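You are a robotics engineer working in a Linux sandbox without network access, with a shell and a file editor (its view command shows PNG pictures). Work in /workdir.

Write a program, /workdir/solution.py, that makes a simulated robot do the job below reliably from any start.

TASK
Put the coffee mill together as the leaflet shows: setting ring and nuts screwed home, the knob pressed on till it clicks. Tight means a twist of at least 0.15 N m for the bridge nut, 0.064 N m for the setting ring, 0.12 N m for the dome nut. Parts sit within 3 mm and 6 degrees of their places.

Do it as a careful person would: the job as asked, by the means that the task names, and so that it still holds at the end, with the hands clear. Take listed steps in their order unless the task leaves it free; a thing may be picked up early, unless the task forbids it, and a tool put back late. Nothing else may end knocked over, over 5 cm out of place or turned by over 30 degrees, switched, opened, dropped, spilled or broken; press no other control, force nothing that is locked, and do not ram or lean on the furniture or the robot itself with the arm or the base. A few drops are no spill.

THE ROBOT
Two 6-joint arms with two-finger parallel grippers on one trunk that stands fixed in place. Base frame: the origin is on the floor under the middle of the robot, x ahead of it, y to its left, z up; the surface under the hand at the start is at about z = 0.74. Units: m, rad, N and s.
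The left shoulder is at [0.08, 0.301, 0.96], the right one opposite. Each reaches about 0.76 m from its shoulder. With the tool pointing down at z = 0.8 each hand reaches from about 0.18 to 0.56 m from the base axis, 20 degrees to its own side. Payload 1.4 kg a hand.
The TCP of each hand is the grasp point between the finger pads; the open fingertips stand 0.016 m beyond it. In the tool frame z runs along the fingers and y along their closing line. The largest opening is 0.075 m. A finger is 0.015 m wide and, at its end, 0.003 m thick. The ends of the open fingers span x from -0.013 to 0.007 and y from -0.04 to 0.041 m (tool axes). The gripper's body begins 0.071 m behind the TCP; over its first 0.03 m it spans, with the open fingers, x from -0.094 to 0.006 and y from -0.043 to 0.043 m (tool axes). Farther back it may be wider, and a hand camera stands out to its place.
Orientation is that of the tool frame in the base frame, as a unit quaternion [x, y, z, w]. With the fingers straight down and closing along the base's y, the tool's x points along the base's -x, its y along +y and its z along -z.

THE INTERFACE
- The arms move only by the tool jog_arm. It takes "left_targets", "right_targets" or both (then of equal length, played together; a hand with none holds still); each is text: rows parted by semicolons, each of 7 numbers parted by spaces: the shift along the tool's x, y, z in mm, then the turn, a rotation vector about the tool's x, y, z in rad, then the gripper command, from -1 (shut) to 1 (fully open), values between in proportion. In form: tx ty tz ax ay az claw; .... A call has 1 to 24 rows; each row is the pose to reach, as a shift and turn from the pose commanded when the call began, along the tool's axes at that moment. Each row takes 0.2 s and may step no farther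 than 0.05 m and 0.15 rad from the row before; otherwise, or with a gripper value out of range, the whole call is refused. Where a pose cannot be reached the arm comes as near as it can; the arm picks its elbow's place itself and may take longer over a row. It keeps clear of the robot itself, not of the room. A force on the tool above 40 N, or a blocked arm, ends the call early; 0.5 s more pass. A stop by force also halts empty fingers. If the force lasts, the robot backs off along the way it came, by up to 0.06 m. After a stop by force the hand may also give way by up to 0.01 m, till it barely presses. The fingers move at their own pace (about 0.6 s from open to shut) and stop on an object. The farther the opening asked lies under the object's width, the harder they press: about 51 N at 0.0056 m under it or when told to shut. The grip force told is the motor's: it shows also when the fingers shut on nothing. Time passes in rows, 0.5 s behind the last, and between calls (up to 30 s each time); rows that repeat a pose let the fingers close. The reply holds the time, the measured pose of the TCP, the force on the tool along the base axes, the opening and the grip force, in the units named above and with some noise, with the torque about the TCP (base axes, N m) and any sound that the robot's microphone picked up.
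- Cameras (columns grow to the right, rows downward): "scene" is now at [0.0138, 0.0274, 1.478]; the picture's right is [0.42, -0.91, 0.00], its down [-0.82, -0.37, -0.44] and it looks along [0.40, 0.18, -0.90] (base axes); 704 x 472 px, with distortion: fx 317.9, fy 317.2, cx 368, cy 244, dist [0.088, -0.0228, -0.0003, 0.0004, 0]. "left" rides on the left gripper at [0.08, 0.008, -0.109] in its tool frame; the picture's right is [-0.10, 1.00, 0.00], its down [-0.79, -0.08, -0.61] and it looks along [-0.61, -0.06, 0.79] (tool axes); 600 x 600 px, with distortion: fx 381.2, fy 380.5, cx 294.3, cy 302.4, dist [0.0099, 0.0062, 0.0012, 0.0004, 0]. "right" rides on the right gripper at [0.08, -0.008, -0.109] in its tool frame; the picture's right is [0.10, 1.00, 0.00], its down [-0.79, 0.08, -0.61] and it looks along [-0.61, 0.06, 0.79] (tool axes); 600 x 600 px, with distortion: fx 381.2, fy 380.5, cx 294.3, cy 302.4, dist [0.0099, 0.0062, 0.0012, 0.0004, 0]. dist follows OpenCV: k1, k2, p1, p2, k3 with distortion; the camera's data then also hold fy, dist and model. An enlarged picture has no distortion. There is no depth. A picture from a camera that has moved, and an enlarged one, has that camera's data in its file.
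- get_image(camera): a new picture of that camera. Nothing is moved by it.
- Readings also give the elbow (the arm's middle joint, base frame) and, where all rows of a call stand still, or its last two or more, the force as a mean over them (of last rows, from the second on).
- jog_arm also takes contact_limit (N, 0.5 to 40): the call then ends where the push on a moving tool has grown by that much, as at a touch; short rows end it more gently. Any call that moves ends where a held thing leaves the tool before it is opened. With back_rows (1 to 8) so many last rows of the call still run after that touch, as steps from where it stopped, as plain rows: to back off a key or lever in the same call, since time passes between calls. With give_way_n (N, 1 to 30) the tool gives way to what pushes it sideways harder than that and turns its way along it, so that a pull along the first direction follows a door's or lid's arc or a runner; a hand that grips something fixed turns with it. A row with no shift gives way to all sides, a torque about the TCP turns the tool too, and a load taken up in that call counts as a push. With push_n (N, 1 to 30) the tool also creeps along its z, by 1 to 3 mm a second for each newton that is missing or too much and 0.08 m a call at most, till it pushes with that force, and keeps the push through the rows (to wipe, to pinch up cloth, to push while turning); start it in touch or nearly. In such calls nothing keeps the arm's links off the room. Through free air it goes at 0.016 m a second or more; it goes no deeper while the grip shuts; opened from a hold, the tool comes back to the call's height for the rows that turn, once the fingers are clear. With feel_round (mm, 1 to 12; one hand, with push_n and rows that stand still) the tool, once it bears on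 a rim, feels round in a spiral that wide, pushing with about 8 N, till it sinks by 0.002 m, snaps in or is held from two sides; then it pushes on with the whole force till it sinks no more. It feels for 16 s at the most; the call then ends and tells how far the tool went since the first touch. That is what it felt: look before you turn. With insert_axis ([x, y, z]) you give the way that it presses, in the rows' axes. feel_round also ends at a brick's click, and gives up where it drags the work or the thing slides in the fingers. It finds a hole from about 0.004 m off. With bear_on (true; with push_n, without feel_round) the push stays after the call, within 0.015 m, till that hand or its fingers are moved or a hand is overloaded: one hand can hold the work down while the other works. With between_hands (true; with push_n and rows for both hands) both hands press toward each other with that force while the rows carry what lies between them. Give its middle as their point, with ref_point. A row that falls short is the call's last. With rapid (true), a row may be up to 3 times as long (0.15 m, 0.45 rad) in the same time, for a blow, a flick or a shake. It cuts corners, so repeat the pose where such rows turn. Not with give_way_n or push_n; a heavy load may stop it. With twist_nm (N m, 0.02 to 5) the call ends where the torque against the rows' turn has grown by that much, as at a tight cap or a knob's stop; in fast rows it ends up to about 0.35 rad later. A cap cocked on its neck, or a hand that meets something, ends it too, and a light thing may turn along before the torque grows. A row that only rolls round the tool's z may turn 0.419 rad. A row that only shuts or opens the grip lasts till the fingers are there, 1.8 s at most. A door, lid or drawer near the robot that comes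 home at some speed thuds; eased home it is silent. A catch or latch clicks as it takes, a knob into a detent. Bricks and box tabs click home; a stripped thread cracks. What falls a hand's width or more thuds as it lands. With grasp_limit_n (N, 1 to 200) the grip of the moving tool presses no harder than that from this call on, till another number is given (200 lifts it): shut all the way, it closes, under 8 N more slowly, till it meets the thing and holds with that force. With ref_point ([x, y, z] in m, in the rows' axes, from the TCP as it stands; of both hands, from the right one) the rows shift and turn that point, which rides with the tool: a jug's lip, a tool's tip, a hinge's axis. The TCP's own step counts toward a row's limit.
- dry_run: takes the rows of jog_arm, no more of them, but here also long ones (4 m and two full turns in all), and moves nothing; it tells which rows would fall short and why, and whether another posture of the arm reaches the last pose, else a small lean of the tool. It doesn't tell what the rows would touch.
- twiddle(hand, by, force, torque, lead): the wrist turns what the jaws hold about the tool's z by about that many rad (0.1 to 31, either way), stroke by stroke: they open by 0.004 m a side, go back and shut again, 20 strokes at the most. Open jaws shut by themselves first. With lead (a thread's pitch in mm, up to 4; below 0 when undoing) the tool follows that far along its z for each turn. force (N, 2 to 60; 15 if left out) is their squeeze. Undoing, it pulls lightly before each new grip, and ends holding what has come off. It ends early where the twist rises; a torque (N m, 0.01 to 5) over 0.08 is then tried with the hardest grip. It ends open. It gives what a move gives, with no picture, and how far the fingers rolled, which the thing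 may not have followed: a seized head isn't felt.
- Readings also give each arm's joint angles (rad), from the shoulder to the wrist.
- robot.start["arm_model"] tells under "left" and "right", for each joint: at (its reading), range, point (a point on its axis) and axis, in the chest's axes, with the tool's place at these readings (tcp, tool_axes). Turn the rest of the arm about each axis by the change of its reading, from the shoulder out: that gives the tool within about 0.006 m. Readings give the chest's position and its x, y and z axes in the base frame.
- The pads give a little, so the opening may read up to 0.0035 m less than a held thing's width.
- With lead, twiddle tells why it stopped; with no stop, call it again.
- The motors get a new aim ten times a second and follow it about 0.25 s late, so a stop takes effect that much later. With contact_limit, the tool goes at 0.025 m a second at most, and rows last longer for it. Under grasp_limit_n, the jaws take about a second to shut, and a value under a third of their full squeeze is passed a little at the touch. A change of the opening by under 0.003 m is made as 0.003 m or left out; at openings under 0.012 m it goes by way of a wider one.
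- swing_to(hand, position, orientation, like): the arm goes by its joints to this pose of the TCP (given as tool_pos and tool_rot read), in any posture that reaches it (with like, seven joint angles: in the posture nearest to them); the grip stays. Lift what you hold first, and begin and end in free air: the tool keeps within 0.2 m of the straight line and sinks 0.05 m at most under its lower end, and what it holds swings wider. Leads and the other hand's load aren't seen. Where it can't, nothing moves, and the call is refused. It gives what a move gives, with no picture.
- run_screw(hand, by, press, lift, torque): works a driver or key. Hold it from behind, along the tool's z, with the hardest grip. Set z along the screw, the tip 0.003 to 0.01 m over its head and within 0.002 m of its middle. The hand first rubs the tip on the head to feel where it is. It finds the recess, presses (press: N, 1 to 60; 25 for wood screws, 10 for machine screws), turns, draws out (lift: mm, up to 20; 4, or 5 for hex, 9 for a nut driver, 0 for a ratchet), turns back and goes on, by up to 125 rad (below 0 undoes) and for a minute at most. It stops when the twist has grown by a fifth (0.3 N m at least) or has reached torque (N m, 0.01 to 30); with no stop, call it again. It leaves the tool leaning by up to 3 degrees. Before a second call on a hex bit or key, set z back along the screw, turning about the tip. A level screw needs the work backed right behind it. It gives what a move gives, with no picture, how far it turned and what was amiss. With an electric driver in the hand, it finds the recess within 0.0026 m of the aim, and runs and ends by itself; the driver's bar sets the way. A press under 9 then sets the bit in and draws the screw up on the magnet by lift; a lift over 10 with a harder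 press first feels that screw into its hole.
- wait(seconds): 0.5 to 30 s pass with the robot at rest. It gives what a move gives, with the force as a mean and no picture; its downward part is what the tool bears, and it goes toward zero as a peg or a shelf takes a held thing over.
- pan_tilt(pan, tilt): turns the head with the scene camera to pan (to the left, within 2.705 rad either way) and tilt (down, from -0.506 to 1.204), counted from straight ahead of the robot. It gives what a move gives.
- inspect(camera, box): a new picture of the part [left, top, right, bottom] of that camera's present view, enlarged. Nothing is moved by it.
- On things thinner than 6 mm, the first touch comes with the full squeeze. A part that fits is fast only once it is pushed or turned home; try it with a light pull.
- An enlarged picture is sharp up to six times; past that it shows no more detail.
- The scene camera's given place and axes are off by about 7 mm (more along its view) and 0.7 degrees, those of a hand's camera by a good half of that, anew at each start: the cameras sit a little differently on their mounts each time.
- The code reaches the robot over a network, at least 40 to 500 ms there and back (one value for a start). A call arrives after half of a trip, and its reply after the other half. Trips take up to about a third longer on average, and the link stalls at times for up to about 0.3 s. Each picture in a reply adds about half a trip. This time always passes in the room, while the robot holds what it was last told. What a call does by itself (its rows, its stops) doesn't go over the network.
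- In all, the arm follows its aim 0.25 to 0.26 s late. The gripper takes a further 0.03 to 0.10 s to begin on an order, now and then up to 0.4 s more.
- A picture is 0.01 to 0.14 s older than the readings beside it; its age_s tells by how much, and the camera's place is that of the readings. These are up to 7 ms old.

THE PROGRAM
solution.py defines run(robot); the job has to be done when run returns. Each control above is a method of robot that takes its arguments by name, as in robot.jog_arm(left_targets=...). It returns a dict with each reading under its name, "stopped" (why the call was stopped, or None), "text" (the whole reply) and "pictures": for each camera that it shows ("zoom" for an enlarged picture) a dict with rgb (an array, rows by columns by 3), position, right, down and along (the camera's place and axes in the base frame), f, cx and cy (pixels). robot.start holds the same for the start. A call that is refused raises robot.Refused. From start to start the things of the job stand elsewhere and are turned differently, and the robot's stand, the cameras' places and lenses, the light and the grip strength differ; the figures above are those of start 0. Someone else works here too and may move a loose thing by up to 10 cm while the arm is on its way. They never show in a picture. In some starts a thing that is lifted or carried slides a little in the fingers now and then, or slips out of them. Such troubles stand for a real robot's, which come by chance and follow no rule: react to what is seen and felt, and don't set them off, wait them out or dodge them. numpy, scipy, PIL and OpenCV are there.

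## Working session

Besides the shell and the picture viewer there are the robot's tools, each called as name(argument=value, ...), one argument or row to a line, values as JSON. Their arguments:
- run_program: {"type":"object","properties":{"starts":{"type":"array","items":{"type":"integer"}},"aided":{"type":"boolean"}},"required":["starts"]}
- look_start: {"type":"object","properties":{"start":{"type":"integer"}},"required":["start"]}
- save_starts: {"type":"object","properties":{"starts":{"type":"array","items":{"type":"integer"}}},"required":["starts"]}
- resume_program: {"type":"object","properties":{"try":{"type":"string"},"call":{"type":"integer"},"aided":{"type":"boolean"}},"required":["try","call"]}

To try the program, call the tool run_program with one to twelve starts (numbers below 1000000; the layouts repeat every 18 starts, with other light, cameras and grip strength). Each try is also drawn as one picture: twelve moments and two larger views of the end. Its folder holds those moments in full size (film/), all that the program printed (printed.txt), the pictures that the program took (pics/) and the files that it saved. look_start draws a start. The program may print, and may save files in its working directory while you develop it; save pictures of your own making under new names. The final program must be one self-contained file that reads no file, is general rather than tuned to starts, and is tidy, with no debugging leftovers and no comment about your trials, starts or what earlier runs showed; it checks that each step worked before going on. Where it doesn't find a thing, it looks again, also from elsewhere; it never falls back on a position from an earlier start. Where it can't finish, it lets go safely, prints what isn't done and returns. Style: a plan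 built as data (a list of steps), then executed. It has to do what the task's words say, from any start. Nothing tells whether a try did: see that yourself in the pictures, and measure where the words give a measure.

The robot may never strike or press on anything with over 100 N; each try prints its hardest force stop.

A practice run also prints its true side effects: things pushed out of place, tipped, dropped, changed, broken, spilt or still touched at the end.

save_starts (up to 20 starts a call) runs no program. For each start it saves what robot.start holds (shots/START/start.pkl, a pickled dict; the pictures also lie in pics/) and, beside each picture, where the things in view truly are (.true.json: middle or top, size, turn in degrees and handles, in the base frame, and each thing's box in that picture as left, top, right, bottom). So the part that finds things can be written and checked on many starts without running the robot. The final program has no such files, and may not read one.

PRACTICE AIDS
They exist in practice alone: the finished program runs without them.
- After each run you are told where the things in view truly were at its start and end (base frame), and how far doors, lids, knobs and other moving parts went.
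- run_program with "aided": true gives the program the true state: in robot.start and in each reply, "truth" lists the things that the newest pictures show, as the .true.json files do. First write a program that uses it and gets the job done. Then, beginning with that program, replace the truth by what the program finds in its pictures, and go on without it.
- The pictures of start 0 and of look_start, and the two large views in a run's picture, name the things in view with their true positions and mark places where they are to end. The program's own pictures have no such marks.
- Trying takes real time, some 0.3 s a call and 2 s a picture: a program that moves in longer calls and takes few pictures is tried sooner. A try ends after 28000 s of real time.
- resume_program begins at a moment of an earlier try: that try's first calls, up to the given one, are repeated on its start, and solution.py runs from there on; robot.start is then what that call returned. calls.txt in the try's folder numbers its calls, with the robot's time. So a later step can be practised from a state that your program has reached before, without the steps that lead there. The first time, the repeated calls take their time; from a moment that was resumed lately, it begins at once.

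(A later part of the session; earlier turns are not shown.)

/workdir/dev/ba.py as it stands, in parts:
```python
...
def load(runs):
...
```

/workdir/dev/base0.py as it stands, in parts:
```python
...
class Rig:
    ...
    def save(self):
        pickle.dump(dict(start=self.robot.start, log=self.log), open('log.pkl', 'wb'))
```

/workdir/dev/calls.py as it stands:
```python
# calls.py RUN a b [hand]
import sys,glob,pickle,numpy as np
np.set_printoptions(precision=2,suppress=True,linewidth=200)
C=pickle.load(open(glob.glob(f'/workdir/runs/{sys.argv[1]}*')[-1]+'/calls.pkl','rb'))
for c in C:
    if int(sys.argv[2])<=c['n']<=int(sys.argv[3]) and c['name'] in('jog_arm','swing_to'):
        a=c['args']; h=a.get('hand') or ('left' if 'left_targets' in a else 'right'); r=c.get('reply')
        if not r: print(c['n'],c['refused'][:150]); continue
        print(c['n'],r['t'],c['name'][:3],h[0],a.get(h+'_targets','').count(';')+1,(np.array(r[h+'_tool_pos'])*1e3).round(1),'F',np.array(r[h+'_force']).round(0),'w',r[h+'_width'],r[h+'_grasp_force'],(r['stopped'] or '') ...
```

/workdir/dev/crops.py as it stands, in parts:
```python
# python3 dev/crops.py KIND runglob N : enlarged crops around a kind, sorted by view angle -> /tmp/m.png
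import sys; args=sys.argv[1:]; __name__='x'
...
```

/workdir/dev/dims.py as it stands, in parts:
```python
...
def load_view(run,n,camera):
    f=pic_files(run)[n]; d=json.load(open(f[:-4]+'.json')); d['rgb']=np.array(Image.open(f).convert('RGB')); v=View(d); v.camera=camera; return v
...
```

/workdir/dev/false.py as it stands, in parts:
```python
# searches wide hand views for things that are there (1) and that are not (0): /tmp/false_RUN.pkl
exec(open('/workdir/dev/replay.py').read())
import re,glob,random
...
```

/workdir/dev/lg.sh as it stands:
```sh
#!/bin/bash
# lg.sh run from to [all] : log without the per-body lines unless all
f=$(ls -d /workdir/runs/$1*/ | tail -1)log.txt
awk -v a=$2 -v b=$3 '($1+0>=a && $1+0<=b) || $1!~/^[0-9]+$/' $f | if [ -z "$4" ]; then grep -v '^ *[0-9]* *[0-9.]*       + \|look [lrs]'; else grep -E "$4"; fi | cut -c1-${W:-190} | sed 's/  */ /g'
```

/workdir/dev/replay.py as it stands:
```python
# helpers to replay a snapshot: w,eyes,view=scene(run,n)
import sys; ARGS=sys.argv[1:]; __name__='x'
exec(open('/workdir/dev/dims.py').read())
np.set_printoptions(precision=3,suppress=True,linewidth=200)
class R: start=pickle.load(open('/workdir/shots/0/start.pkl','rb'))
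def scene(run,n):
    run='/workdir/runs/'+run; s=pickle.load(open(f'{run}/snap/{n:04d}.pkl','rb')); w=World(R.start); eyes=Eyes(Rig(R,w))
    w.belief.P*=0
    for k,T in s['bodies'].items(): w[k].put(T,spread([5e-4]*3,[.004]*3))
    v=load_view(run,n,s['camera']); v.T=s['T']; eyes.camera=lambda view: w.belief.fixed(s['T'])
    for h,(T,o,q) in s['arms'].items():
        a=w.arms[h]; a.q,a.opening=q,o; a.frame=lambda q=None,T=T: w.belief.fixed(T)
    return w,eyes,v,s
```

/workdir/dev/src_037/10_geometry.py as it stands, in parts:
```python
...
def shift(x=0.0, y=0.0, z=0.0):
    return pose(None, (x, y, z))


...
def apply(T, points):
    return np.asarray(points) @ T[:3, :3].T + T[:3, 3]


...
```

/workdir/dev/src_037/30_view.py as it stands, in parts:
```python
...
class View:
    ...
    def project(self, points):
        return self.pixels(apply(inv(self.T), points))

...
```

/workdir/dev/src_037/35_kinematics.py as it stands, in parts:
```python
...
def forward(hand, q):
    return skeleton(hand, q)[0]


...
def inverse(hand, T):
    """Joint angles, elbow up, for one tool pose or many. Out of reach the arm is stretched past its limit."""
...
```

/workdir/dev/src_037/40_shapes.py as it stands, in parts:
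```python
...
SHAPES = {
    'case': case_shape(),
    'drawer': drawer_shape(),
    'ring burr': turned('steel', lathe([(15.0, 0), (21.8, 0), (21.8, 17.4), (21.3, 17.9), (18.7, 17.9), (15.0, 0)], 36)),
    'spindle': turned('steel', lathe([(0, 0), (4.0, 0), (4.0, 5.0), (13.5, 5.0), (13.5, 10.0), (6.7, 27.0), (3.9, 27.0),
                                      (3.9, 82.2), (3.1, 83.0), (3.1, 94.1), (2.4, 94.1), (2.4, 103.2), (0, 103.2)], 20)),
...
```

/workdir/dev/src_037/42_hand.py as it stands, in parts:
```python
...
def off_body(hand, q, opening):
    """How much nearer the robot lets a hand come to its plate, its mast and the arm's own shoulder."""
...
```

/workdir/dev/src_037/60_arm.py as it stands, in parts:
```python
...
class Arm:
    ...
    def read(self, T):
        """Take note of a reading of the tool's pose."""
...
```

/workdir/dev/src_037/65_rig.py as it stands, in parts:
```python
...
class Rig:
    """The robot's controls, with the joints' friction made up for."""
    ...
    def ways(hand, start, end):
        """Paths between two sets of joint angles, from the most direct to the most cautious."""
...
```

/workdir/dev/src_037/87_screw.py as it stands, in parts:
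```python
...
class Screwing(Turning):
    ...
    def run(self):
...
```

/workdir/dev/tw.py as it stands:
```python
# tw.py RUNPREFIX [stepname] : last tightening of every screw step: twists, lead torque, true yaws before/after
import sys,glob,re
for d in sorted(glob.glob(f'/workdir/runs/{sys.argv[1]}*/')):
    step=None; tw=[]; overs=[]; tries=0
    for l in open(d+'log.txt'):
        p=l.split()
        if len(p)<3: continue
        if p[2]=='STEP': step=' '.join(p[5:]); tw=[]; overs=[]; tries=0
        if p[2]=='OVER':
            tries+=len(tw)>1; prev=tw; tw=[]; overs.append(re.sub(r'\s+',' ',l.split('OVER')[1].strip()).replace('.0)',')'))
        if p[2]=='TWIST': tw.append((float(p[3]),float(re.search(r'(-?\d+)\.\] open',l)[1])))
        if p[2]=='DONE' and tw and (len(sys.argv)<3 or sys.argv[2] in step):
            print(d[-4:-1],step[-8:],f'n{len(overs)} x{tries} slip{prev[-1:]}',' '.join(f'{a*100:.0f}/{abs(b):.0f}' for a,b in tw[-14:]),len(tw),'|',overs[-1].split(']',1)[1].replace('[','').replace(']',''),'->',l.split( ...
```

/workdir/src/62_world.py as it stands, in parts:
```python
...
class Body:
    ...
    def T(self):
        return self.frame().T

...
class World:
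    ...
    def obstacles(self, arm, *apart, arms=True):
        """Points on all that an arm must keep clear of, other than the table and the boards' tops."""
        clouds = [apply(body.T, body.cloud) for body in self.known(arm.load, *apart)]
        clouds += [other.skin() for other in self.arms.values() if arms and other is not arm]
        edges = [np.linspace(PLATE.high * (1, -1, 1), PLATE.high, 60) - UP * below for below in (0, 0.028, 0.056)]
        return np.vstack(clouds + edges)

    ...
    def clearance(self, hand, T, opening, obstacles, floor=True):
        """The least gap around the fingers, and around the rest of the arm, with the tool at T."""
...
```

```bash
cd /workdir; W=170 dev/lg.sh 037_start175 1110 1500 'TROUB|ROUTE|CONF|DONE|STEP|VIEW|PASS|BLOCK|LETGO|took|LIFT|SLIDE|PUT' | head -64
```

```text
1120 1555.2 DONE screw setting ring [0.23 0.3 0.18] [([0.386, 0.136, 0.872], 136.0, 0)]
1120 1555.2 STEP 13 lower lock washer
1120 1555.2 ROUTE lock washer right lean 1 [0.43 0.02 0.74] [0.4 1.1 0.96 1.07 0.01 1.8 ] 25.9s
1125 1588.5 CONFIRM lock washer True err 5 -4 -0 tilt 1/0
1136 1597.1 took lock washer 0.0222 40.0 [ 0.1 0. 0.2 0. 0.1 -0. ]
1138 1598.7 LIFTED lock washer [ 0.6 0.1 -0.3 -0. -0.7 -0. ] Mz 0.0 F [-0.4 -0.9 -1.9] lead [ 2. -22. -5. 1. 1. -3.] open 0.0222 39.9
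1145 1609.2 LETGO
1147 1609.2 CONFIRM lock washer True err 5 -3 -1 tilt 0/0
1147 1609.2 PUT
1147 1609.2 TROUBLE no way to bring the lock washer to its place
1154 1628.4 VIEW left [0.43 0.02 0.74] True [-0.74 0.87 1.39 0.87 -0.22 -1.33]
1156 1628.4 CONFIRM lock washer True err 5 -3 0 tilt 1/0
1156 1628.4 ROUTE lock washer left lean 1 direct [-0.74 0.98 1.27 0.89 0.01 1.59] 0.4s
1161 1639.0 CONFIRM lock washer True err 5 -3 0 tilt 1/0
1172 1647.4 took lock washer 0.0226 39.8 [ 0.3 -0. 0.6 0. -0. -0. ]
1174 1649.0 LIFTED lock washer [ 0.3 -0. 0.7 0.2 0.2 -0. ] Mz 0.01 F [-0.6 0.8 -2.3] lead [ 1. -19. -9. 3. -5. -5.] open 0.0226 40.3
1183 1662.2 PASSED 156.5 [ 0.7 0.1 5. -0.1 -0.1 0. ] Mz 0.03 F [ 0.7 -0.2 1.7] lead [ 1. 7. 11. -10. -5. -2.] open 0.0226 39.7
1186 1665.5 PASSED 147 [-0. -0. 5.7 0.1 0.1 -0. ] Mz 0.04 F [-0.1 -0.8 1.7] lead [ 1. 14. 6. -3. -6. -5.] open 0.0226 39.7
1190 1669.6 LETGO
1191 1669.6 DONE lower lock washer [0.04 0.2 0.1 ] [([0.386, 0.136, 0.877], -16.0, 0)]
1191 1669.6 STEP 14 key crank
1201 1681.6 ROUTE crank right lean 0 [ 0.35 -0.04 0.75] [0.25 0.94 1.26 0.94 0. 1.82] 0.6s
1208 1696.0 CONFIRM crank True err 4 -3 1 tilt 0/0 yaw -0
1221 1707.0 took crank 0.023 38.4 [ 1.2 -0. -0.1 -0. 0.3 0. ]
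1223 1708.6 LIFTED crank [ 1.2 -0.1 -0.3 0. 0.4 0.6] Mz 0.07 F [-0.2 -0.7 -3.9] lead [ 1. -30. 3. -3. 2. 4.] open 0.023 38.7
1230 1720.3 LETGO
1232 1720.3 CONFIRM crank True err 5 -3 0 tilt 4/4 yaw -0
1232 1720.3 PUT
1232 1720.3 ROUTE crank left lean 6 direct [-0.83 0.93 1.3 0.84 -0.08 -0.83] 0.0s
1240 1737.8 CONFIRM crank True err 5 -2 0 tilt 4/4 yaw -0
1255 1749.2 took crank 0.023 38.0 [ 0.4 -0. -0.2 0. 0. 0.1]
1257 1750.8 LIFTED crank [ 0.1 -0. -0.2 -0. -0.2 0.4] Mz 0.01 F [ 0.7 -0.3 -3.9] lead [ 1. -21. -14. 9. -2. -4.] open 0.023 37.7
1268 1765.0 PASSED 156.5 [-0.2 -0.7 6.5 -0.2 -0.1 -0.2] Mz -0.03 F [-0.4 -0.5 0.8] lead [ 1. 9. 10. -7. -2. -2.] open 0.023 37.3
1271 1768.3 PASSED 147 [-0.7 -1.3 5.2 0. 0.1 -0.3] Mz -0.01 F [-0.2 -0.5 0.2] lead [ 0. 14. 8. -4. -2. -3.] open 0.023 37.5
1275 1773.2 LETGO
1276 1773.2 DONE key crank [ 1.14 -0.24 1.42] [([0.407, 0.101, 0.89], -60.0, 3)]
1276 1773.2 STEP 15 screw dome nut
1276 1773.2 ROUTE dome nut right lean 43 [ 0.39 -0.09 0.75] [0.15 1.06 1.18 0.7 0.73 1.54] 2.9s
1284 1791.4 CONFIRM dome nut True err 4 -0 -0 tilt 91/86
1295 1800.7 took dome nut 0.016 37.8 [-1.3 -0. 0.3 0. -0.7 -0. ]
1297 1802.1 LIFTED dome nut [-1.3 0. -0. -0.2 0.7 -0.2] Mz -0.01 F [ 2.5 0.4 -2.7] lead [ 2. -27. 2. -2. -3. -1.] open 0.016 37.9
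1305 1819.5 LETGO
1307 1819.5 TROUBLE the dome nut is not where it was
1332 1830.4 ROUTE dome nut left lean 11 direct [-0.95 0.92 1.37 0.66 -0. 1.69] 0.1s
1337 1845.1 CONFIRM dome nut False err 5 -3 3 tilt 4/180
1337 1845.1 ROUTE dome nut left lean 11 direct [-1. 0.96 1.3 0.76 -0.15 1.84] 0.1s
1341 1848.6 CONFIRM dome nut True err 5 -3 3 tilt 3/180
1351 1857.5 took dome nut 0.0164 35.7 [-2. 0. -0.2 -0. -0.6 0. ]
1353 1859.1 LIFTED dome nut [-1.5 -0.1 -0. 0.8 -1.4 0.1] Mz -0.02 F [ 0. 0.1 -2.7] lead [ -2. -18. -13. 4. -5. -5.] open 0.0164 36.4
```

```bash
cd /workdir; cat > dev/raw.py <<'EOF'
# raw.py COLS SIZE RUN:N[:name] ... : crops of the raw pictures round a body -> /tmp/m.png
exec(open('/workdir/dev/replay.py').read())
cols,size=int(ARGS[0]),int(ARGS[1]); ims=[]; name=None
for a in ARGS[2:]:
    p=a.split(':')
    if len(p)>1: run=glob.glob('/workdir/runs/*start'+p[0])[-1]; name=p[2] if len(p)>2 else None; p=p[1:]
    n=int(p[0]); s=pickle.load(open(f'{run}/snap/{n:04d}.pkl','rb')); v=load_view(run,n,s['camera']); v.T=s['T']; im=(255*(v.rgb/255)**.7).astype(np.uint8)
    c,h=v.size/2,v.size.max()/2
    if name in s['bodies']: sh=SHAPES[name.rstrip(' 12')]; px=v.project(apply(s['bodies'][name],sh.corners)); c,h=(px.min(0)+px.max(0))/2,np.ptp(px,axis=0).max()*.95
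    k=size/(2*h); im=cv2.warpAffine(im,np.array([[k,0,size/2-k*c[0]],[0,k,size/2-k*c[1]]]),(size,size),flags=cv2.INTER_CUBIC); cv2.putText(im,f'{run[-3:]} {n}',(2,12),0,.45,(0,0,255),1); ims.append(im)
ims+=[ims[0]*0]*(-len(ims)%cols); Image.fromarray(np.vstack([np.hstack(ims[i:i+cols]) for i in range(0,len(ims),cols)])).save('/tmp/m.png')
EOF
python3 dev/raw.py 6 220 "175:1284:dome nut" 1297 1337 1341 1353 "159:932:lock washer" 935 938 943 947 951 962; W=150 dev/lg.sh 037_start175 1283 1308 'dome|LETGO' | head -20; python3 dev/calls.py 037_start159 931 937;  python3 dev/calls.py 037_start159 960 965
```

```text
1283 1791.4 + dome nut n 94 q0.68 s 2.3 mv [-0.1 1.1 0.9 0.6 0.7 -1.4] err 3.6 -0.2 -0.6 tilt 91.8/86
1284 1791.4 + dome nut n131 q0.65 s 4.3 mv [-0.1 -0. -0. 1.6 -0.1 -1.7] err 3.5 -0.1 -0.5 tilt 91.0/86
1284 1791.4 ? dome nut m0.44 q0.53 [ 0.58 -0.28 0.76] 0.2s
1284 1791.4 CONFIRM dome nut True err 4 -0 -0 tilt 91/86
1286 1792.9 + dome nut n135 q0.66 s 1.2 mv [-0.3 0.1 -0. 0.8 -0.1 -1.3] err 3.5 -0.1 -0.5 tilt 90.7/86
1288 1794.3 + dome nut n136 q0.68 s 0.7 mv [-0.1 0.2 0.1 0.6 -0.3 -1.1] err 3.5 -0.1 -0.4 tilt 90.5/86
1290 1796.1 + dome nut n130 q0.68 s 0.1 mv [ 0. 0.1 -0.1 0.3 -0. -0.5] err 3.5 -0.0 -0.4 tilt 90.4/86
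1295 1800.7 took dome nut 0.016 37.8 [-1.3 -0. 0.3 0. -0.7 -0. ]
1297 1802.1 + dome nut n166 q0.56 s 2.0 mv [ 0.1 0.1 -0. 1.9 0.6 0. ] err 3.5 0.2 -0.1 tilt 89.0/88
1297 1802.1 LIFTED dome nut [-1.3 0. -0. -0.2 0.7 -0.2] Mz -0.01 F [ 2.5 0.4 -2.7] lead [ 2. -27. 2. -2. -3. -1.] open 0.016 37.9
1301 1812.5 + dome nut n125 q0.58 s 1.4 mv [-0. -0. -0.2 1.2 0.1 0.1] err 5.5 -2.6 5.0 tilt 9.9/167
1305 1819.5 LETGO
1306 1819.5 - dome nut n133 q0.39 s 0.6 mv [ 0.4 0.2 1.1 -2.3 0.3 -0.2] err 7.4 -3.3 4.8 tilt 9.0/180
1307 1819.5 - dome nut n197 q0.29 s 2.6 mv [ 0.4 0. 0.5 -3.5 -0.5 -0.1] err 7.5 -3.2 4.9 tilt 9.0/180
1307 1819.5 ? dome nut m0.44 q0.47 [ 0.39 -0.09 0.76] 0.2s
1307 1819.5 TROUBLE the dome nut is not where it was
931 1567.9 jog l 1 [345.2 182.  905.6] F [ 1. -1.  1.] w 0.0229 33.9  
933 1570.6 jog l 6 [345.8 181.7 900.5] F [ 0. -0.  4.] w 0.0229 34.3  
934 1572.4 jog l 5 [345.4 180.1 900.3] F [3. 2. 9.] w 0.0229 34.4  
936 1574.7 jog l 1 [343.6 181.2 890.5] F [0. 1. 1.] w 0.038 0.0  
937 1576.5 jog l 5 [344.2 183.2 913.1] F [-1. -1. -3.] w 0.038 0.1  
960 1613.5 jog l 1 [348.2 169.7 903.4] F [ 3. -2.  0.] w 0.038 0.1  
961 1614.9 jog l 3 [347.  172.1 898.7] F [ 6. -5.  0.] w 0.038 0.1  
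963 1618.4 jog l 1 [347.4 172.9 897.7] F [ 3. -3.  1.] w 0.005 34.9  
964 1620.5 jog l 1 [347.2 172.1 897.4] F [0. 0. 0.] w 0.038 0.0  
965 1622.3 jog l 5 [349.1 161.8 917. ] F [-5.  6. -1.] w 0.038 0.0  
```

View /tmp/m.png

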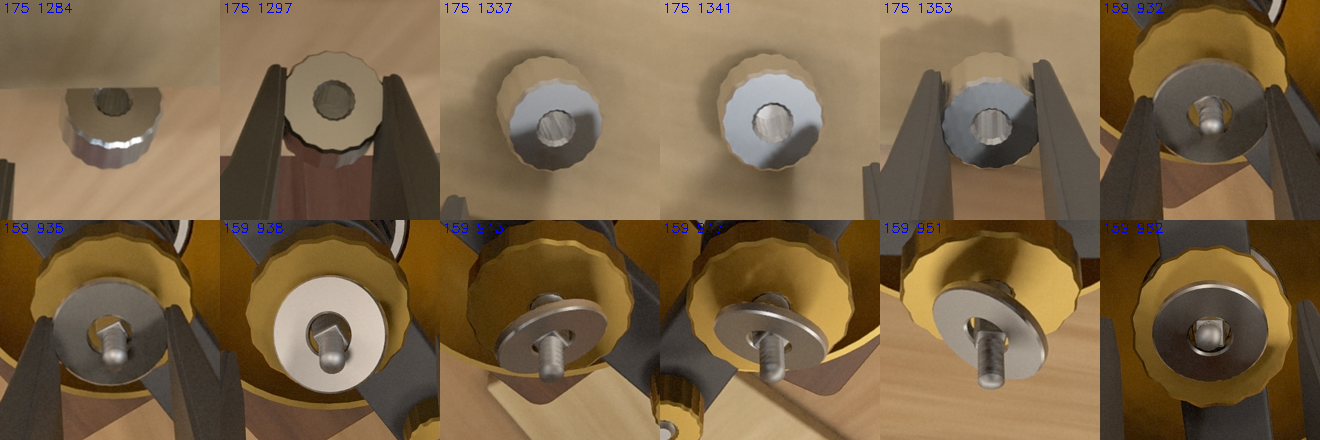

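```bash
cd /workdir; grep -h "ROLL\|TWIST" runs/03[67]_*/log.txt | grep -o "open [0-9.]*" | awk '{printf "%.0f\n", $2*2000}' | sort -n | uniq -c | awk '{printf "%.1f:%d ", $2/2, $1}'; echo; python3 dev/tw.py 037 | cut -c1-200; cat > /tmp/nf.py <<'EOF'
exec(open('/workdir/dev/replay.py').read())
w,eyes,v,s=scene('037_start163',1197); arm=w.arms['left']; del arm.frame; del w.arms['right'].frame
w.arms['right'].q=np.array([-1.6,0.35,1.4,1.3,0,0]); q=np.array([-0.9,0.58,2.07,-0.02,0.48,0.69]); T=forward('left',q)@shift(z=-0.055); q=inverse('left',T); print(arm.q,q,T[:3,3],w['case'].T[:3,3],w['crank'].T[:3,0])
ob=w.obstacles(arm); print(w.clearance('left',T,.04,ob),w.clearance('left',T,.075,ob),off_body('left',q,.04))
for p in Rig.ways('left',arm.q,q):
    st=np.vstack([np.linspace(a,b,20) for a,b in zip(p,p[1:])]); r=np.array([(*w.clearance('left',forward('left',x),.04,ob),off_body('left',x,.04)) for x in st]); print(len(p),forward('left',p[-2])[:3,3],r.min(0),r.argmin(0)/20)
EOF
python3 /tmp/nf.py | head -46
```

```text
0.0:9 4.5:114 5.0:613 5.5:6 6.0:29 6.5:86 7.0:112 16.0:281 16.5:592 17.0:297 17.5:314 18.0:740 18.5:206 19.0:138 19.5:8 
154 ge nut 1 n12 x1 slip[(0.04, 19.0)] 11/16 18/32 19/29 21/32 21/44 23/41 33/43 7 |  (862, 84), (755, -51), (845, 141), (804, 122) -> -51.0, 0
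154 ge nut 2 n11 x0 slip[(0.04, 21.0)] 7/17 16/36 20/40 26/49 28/43 5 |  (862, 73), (862, -144), (845, 141), (804, 122) -> -150.0, 0
154 ing ring n11 x1 slip[(0.2, -42.0)] 4/17 13/33 16/30 3 |  (872, -92), (845, 153), (804, 121) -> -92.0, 0
154 dome nut n14 x2 slip[(0.0, 8.0)] 8/16 16/31 16/37 17/29 19/30 22/36 21/38 23/38 8 |  (897, -139), (845, 171), (804, 121) -> -151.0, 0
155 ge nut 1 n12 x1 slip[(-0.03, 13.0)] 16/34 18/32 5/26 6/30 3/30 -1/17 2/13 1/12 -2/21 15/29 18/40 18/43 26/46 28/56 16 |  (862, -75), (755, 91), (845, -26), (804, 105) -> 91.0, 0
155 ge nut 2 n11 x0 slip[(0.03, 13.0)] 2/20 5/26 2/23 -3/21 -6/17 -4/11 -2/20 8/30 15/37 24/41 25/44 26/46 12 |  (862, -81), (862, 92), (845, -25), (804, 105) -> 86.0, 0
155 ing ring n10 x0 slip[(0.16, -19.0)] 7/16 24/33 2 |  (872, -85), (845, 87), (804, 105) -> -84.0, 0
155 dome nut n13 x1 slip[(0.06, 19.0)] 16/36 15/31 16/34 16/35 16/27 20/30 15/37 16/38 11/36 20/33 14/37 14/33 17/35 28/42 21 |  (897, -25), (845, 35), (804, 105) -> -55.0, 0
158 ge nut 1 n13 x2 slip[(0.07, 22.0)] 0/20 14/33 19/37 17/35 16/42 23/45 31/47 7 |  (862, 116), (845, -45), (804, 120) -> 69.0, 0
158 ge nut 2 n11 x0 slip[(0.11, 32.0)] -1/16 16/32 17/39 23/47 25/42 30/51 6 |  (862, 106), (862, -73), (845, -46), (804, 120) -> -80.0, 0
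158 ing ring n10 x1 slip[(0.36, -42.0)] 13/18 26/39 2 |  (872, 89), (845, -12), (804, 120) -> 89.0, 0
158 dome nut n13 x1 slip[(0.09, 16.0)] 18/31 16/26 14/32 10/28 15/29 13/29 16/34 14/30 17/29 17/35 17/32 21/37 22/45 28/43 20 |  (897, 108), (845, -11), (804, 120) -> 81.0, 0
159 ge nut 1 n11 x0 slip[(0.02, 22.0)] 2/19 22/41 22/33 25/39 29/41 5 |  (745, 15), (862, 136), (845, 129), (804, 104) -> 129.0, 0
159 ge nut 2 n11 x0 slip[(0.0, 8.0)] 20/35 15/32 12/21 6/17 4/20 -6/12 -7/12 -9/7 -9/9 -1/19 15/23 22/35 27/41 29/44 18 |  (862, 41), (862, 129), (845, 129), (804, 104) -> 129.0, 0
159 ing ring n10 x0 slip[(0.19, -35.0)] 10/20 15/26 2 |  (872, -115), (845, -83), (804, 104) -> -114.0, 0
160 ge nut 1 n12 x1 slip[(0.02, 23.0)] 12/22 14/33 19/40 23/36 24/42 28/49 6 |  (862, -118), (755, 53), (845, 16), (804, 119) -> 53.0, 0
160 ge nut 2 n11 x0 slip[(0.05, 23.0)] 2/22 20/37 29/45 27/41 4 |  (862, -126), (862, 110), (845, 17), (804, 119) -> 105.0, 0
160 ing ring n9 x0 slip[(-0.02, -15.0)] 8/21 3/25 7/20 7/25 6/22 11/26 10/28 8/20 8/23 8/26 11/26 9/28 13/31 20/39 24 |  (872, -165), (845, 0), (804, 119) -> -164.0, 0
160 dome nut n13 x1 slip[(0.05, 11.0)] 20/29 20/37 19/31 14/31 20/30 21/29 18/27 19/35 19/28 16/29 21/36 15/35 22/36 26/32 19 |  (897, 118), (845, -14), (804, 119) -> 88.0, 0
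161 ge nut 1 n12 x1 slip[(0.07, 2.0)] -5/9 -8/6 -11/2 -5/8 5/18 11/28 18/40 16/34 21/40 22/41 23/49 30/55 12 |  (862, -117), (755, -64), (845, -31), (804, 121) -> -64.0, 0
161 ge nut 2 n11 x0 slip[(0.16, 23.0)] 6/21 17/38 23/40 21/48 19/43 29/49 33/54 7 |  (862, -127), (862, -26), (845, -31), (804, 121) -> -35.0, 0
161 ing ring n22 x5 slip[(0.17, -32.0)] 11/15 21/36 2 |  (872, 165), (845, -39), (804, 121) -> 165.0, 0
161 dome nut n15 x2 slip[(0.05, 20.0)] 1/14 15/24 14/35 18/34 24/35 24/35 6 |  (897, 161), (845, -10), (804, 121) -> 157.0, 0
162 ge nut 1 n11 x0 slip[(0.03, 13.0)] -8/19 4/26 -4/23 -2/24 -3/17 -12/6 -6/13 7/19 15/31 13/39 20/40 25/41 24/47 30/47 14 |  (755, 63), (862, 151), (845, 75), (804, 106) -> 144.0, 0
162 ge nut 2 n11 x0 slip[(0.03, 23.0)] 4/20 20/38 23/46 28/48 4 |  (862, -28), (862, 144), (845, 74), (804, 106) -> 144.0, 0
162 ing ring n18 x1 slip[(0.17, -38.0)] 1/15 16/32 13/36 3 |  (872, -75), (845, 64), (804, 106) -> -75.0, 0
162 dome nut n13 x1 slip[(0.11, 14.0)] 20/28 15/32 11/33 15/41 16/37 21/31 18/38 18/33 20/32 17/36 16/34 19/34 19/36 27/32 16 |  (897, 117), (845, 35), (804, 106) -> 93.0, 0
163 ge nut 1 n10 x0 slip[(0.02, 7.0)] 12/14 7/18 2/14 16/20 9/14 4/24 7/26 17/32 21/34 14/41 13/42 23/41 26/47 29/53 19 |  (862, -137), (745, -69), (845, -139), (804, 122) -> -69.0, 0
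163 ge nut 2 n11 x0 slip[(-0.07, 10.0)] 3/17 4/19 -3/16 -2/5 -1/14 6/20 19/27 23/41 30/40 9 |  (862, -170), (862, -76), (845, -139), (804, 122) -> -79.0, 0
163 ing ring n10 x0 slip[(0.18, -37.0)] 6/15 15/33 16/34 3 |  (872, -59), (845, -83), (804, 122) -> -58.0, 0
163 dome nut n14 x2 slip[(0.1, 14.0)] 5/14 17/21 21/39 26/33 4 |  (897, 90), (845, -100), (804, 122) -> 87.0, 0
164 ge nut 1 n11 x0 slip[(0.11, 26.0)] 3/19 3/36 22/40 26/41 20/48 32/50 6 |  (750, 117), (862, 166), (845, 129), (804, 90) -> 159.0, 0
164 ge nut 2 n11 x0 slip[(0.08, 24.0)] 11/20 22/40 23/45 37/46 4 |  (862, -28), (862, 159), (845, 131), (804, 90) -> 159.0, 0
164 ing ring n11 x1 slip[(0.12, -40.0)] -12/14 -13/10 -15/7 -14/7 -16/7 -14/4 -12/14 0/16 5/23 -1/30 6/34 11/34 11/35 18/36 29 |  (872, 147), (845, 135), (804, 90) -> 147.0, 0
164 dome nut n15 x2 slip[(0.07, 22.0)] 17/35 19/31 21/38 13/36 19/37 21/38 21/31 18/37 22/32 21/43 17/36 22/34 21/37 23/39 19 |  (897, -153), (845, 112), (804, 90) -> 177.0, 0
167 ge nut 1 n11 x0 slip[(0.04, 19.0)] -1/14 14/27 20/35 15/33 25/34 27/38 6 |  (745, 169), (862, -19), (845, 19), (804, 92) -> -25.0, 0
167 ge nut 2 n11 x0 slip[(-0.1, 8.0)] -8/14 -9/8 -7/11 -1/20 12/35 20/37 25/41 37/39 8 |  (862, -179), (862, -28), (845, 17), (804, 88) -> -28.0, 0
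167 ing ring n10 x0 slip[(0.17, -33.0)] 15/17 17/30 2 |  (872, 111), (845, 174), (804, 88) -> 111.0, 0
167 dome nut n13 x1 slip[(0.1, 12.0)] 6/17 13/29 16/36 20/34 15/32 16/34 23/34 21/37 8 |  (897, 71), (845, 110), (804, 88) -> 59.0, 0
174 ge nut 1 n13 x2 slip[(0.08, 24.0)] -1/9 -4/15 -6/14 6/15 13/30 13/30 18/39 21/35 26/40 28/40 10 |  (755, 159), (862, 97), (845, 49), (804, 106) -> 89.0, 0
174 ge nut 2 n11 x0 slip[(-0.01, 10.0)] 3/16 5/20 0/22 -7/17 -4/14 3/19 18/28 22/38 33/40 9 |  (862, -51), (862, 89), (845, 49), (804, 106) -> 89.0, 0
174 ing ring n12 x2 slip[(0.3, -40.0)] -17/6 -20/7 -10/6 -11/9 0/18 7/26 10/30 10/26 9/29 10/26 9/31 9/32 13/34 18/37 34 |  (872, -163), (845, 46), (804, 106) -> -163.0, 0
174 dome nut n17 x3 slip[(0.13, 18.0)] 5/14 15/33 22/31 19/34 16/32 23/31 23/37 7 |  (897, -125), (845, 36), (804, 106) -> -131.0, 0
175 ge nut 1 n11 x0 slip[(0.05, 16.0)] 14/27 7/23 7/21 2/21 1/16 -12/6 2/12 4/18 6/29 17/33 23/43 26/43 21/46 34/53 18 |  (862, -130), (750, 14), (845, -51), (804, 0) -> 14.0, 45
175 ge nut 2 n12 x1 slip[(0.02, 10.0)] 16/27 14/38 12/23 4/20 0/13 2/11 -2/6 -1/4 1/16 11/23 21/31 23/34 24/36 30/39 16 |  (862, -140), (862, 136), (845, -51), (804, 0) -> 128.0, 0
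175 ing ring n13 x2 slip[(0.08, -17.0)] -14/8 -17/3 -18/5 -9/0 -11/8 -2/9 1/21 2/28 7/30 10/32 8/32 10/35 11/33 14/35 33 |  (872, 136), (845, -50), (804, 0) -> 136.0, 0
[ 1.6    0.353  1.398  1.305 -0.003  0.003] [-0.827  0.4    2.13   0.135  0.515  0.763] [ 0.284 -0.026  0.815] [0.335 0.201 0.74 ] [-0.149 -0.989 -0.002]
(np.float64(0.035422013192684225), np.float64(0.009274474453113662)) (np.float64(0.0416801986113568), np.float64(0.009274474453113662)) 0.08397979645537872
2 [0.05 0.64 0.98] [0.009 0.    0.084] [0.8  0.8  0.95]
4 [ 0.284 -0.026  0.84 ] [0.014 0.    0.084] [1.8  1.8  2.95]
7 [ 0.284 -0.026  0.84 ] [0.035 0.    0.084] [5.95 3.8  5.95]
4 [ 0.284 -0.026  0.89 ] [0.035 0.    0.084] [2.95 2.05 2.95]
7 [ 0.284 -0.026  0.89 ] [0.035 0.    0.084] [5.95 5.05 5.95]
4 [ 0.284 -0.026  0.94 ] [0.035 0.    0.084] [2.95 2.45 2.95]
7 [ 0.284 -0.026  0.94 ] [0.035 0.    0.084] [5.95 5.45 5.95]
4 [ 0.284 -0.026  0.99 ] [0.035 0.    0.084] [2.95 2.6  2.95]
7 [ 0.284 -0.026  0.99 ] [0.035 0.    0.084] [5.95 5.6  5.95]
4 [ 0.284 -0.026  1.04 ] [0.035 0.    0.084] [2.95 2.7  2.95]
7 [ 0.284 -0.026  1.04 ] [0.035 0.    0.084] [5.95 5.7  5.95]
4 [0.245 0.032 0.84 ] [-0.009  0.     0.049] [1.7  2.65 1.95]
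7 [ 0.284 -0.026  0.84 ] [0.035 0.    0.049] [5.95 4.65 3.95]
4 [0.245 0.032 0.89 ] [-0.     0.     0.063] [1.7  2.6  1.95]
7 [ 0.284 -0.026  0.89 ] [0.035 0.    0.063] [5.95 4.8  3.95]
4 [0.245 0.032 0.94 ] [0.024 0.    0.082] [1.8 2.6 2.2]
7 [ 0.284 -0.026  0.94 ] [0.035 0.    0.084] [5.95 5.45 5.95]
4 [0.245 0.032 0.99 ] [0.035 0.    0.084] [2.95 2.6  2.95]
7 [ 0.284 -0.026  0.99 ] [0.035 0.    0.084] [5.95 5.6  5.95]
4 [0.245 0.032 1.04 ] [0.035 0.    0.084] [2.95 2.65 2.95]
7 [ 0.284 -0.026  1.04 ] [0.035 0.    0.084] [5.95 5.7  5.95]
4 [ 0.318 -0.075  0.84 ] [0.034 0.008 0.084] [2.55 1.85 2.95]
7 [ 0.284 -0.026  0.84 ] [0.035 0.    0.084] [5.95 4.55 5.95]
4 [ 0.318 -0.075  0.89 ] [0.035 0.    0.084] [2.95 2.5  2.95]
7 [ 0.284 -0.026  0.89 ] [0.035 0.    0.084] [5.95 5.05 5.95]
4 [ 0.318 -0.075  0.94 ] [0.035 0.    0.084] [2.95 2.65 2.95]
7 [ 0.284 -0.026  0.94 ] [0.035 0.    0.084] [5.95 5.45 5.95]
4 [ 0.318 -0.075  0.99 ] [0.035 0.    0.084] [2.95 2.75 2.95]
7 [ 0.284 -0.026  0.99 ] [0.035 0.    0.084] [5.95 5.6  5.95]
4 [ 0.318 -0.075  1.04 ] [0.035 0.    0.084] [2.95 2.8  2.95]
7 [ 0.284 -0.026  1.04 ] [0.035 0.    0.084] [5.95 5.7  5.95]
4 [0.199 0.098 0.84 ] [-0.003  0.001  0.005] [1.7  2.8  1.95]
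7 [ 0.284 -0.026  0.84 ] [0.007 0.    0.005] [3.95 4.8  3.95]
4 [0.199 0.098 0.89 ] [0.02  0.    0.019] [1.95 2.8  1.95]
7 [ 0.284 -0.026  0.89 ] [0.02  0.    0.019] [3.95 5.05 3.95]
4 [0.199 0.098 0.94 ] [0.035 0.    0.037] [2.95 2.75 1.45]
7 [ 0.284 -0.026  0.94 ] [0.035 0.    0.037] [5.95 5.45 3.45]
4 [0.199 0.098 0.99 ] [0.035 0.    0.054] [2.95 2.75 1.5 ]
7 [ 0.284 -0.026  0.99 ] [0.035 0.    0.054] [5.95 5.6  3.5 ]
4 [0.199 0.098 1.04 ] [0.035 0.    0.084] [2.95 2.7  2.95]
7 [ 0.284 -0.026  1.04 ] [0.035 0.    0.084] [5.95 5.7  5.95]
```

```bash
cd /workdir && ls && wc -l src/*.py && cat dev/cfg.py && cat dev/ed.py
```

```text
cks
data
dev
log.txt
pics
runs
shots
solution.py
src
start0
    12 src/00_head.py
    89 src/10_geometry.py
    99 src/20_mesh.py
   189 src/30_view.py
    80 src/35_kinematics.py
    82 src/40_shapes.py
    65 src/42_hand.py
    29 src/45_rest.py
   102 src/50_belief.py
   139 src/55_match.py
   100 src/60_arm.py
   133 src/62_world.py
   202 src/65_rig.py
   143 src/70_eyes.py
   224 src/72_search.py
   124 src/75_holds.py
   134 src/77_route.py
   134 src/78_finder.py
   138 src/80_hands.py
   323 src/85_mill.py
   236 src/87_screw.py
    70 src/90_plan.py
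  2847 total
tmax=3400
def sub(f,*pairs):
    f='/workdir/'+('' if '/' in f else 'src/')+f; s=open(f).read()
    for a,b in zip(pairs[::2],pairs[1::2]):
        assert s.count(a)==1,(f,a,s.count(a)); s=s.replace(a,b)
    open(f,'w').write(s)
def cut(f,a,b,new=''):
    f='/workdir/'+('' if '/' in f else 'src/')+f; s=open(f).read(); i=s.index(a); j=s.index(b,i) if b else len(s)
    open(f,'w').write(s[:i]+new+s[j:])
```

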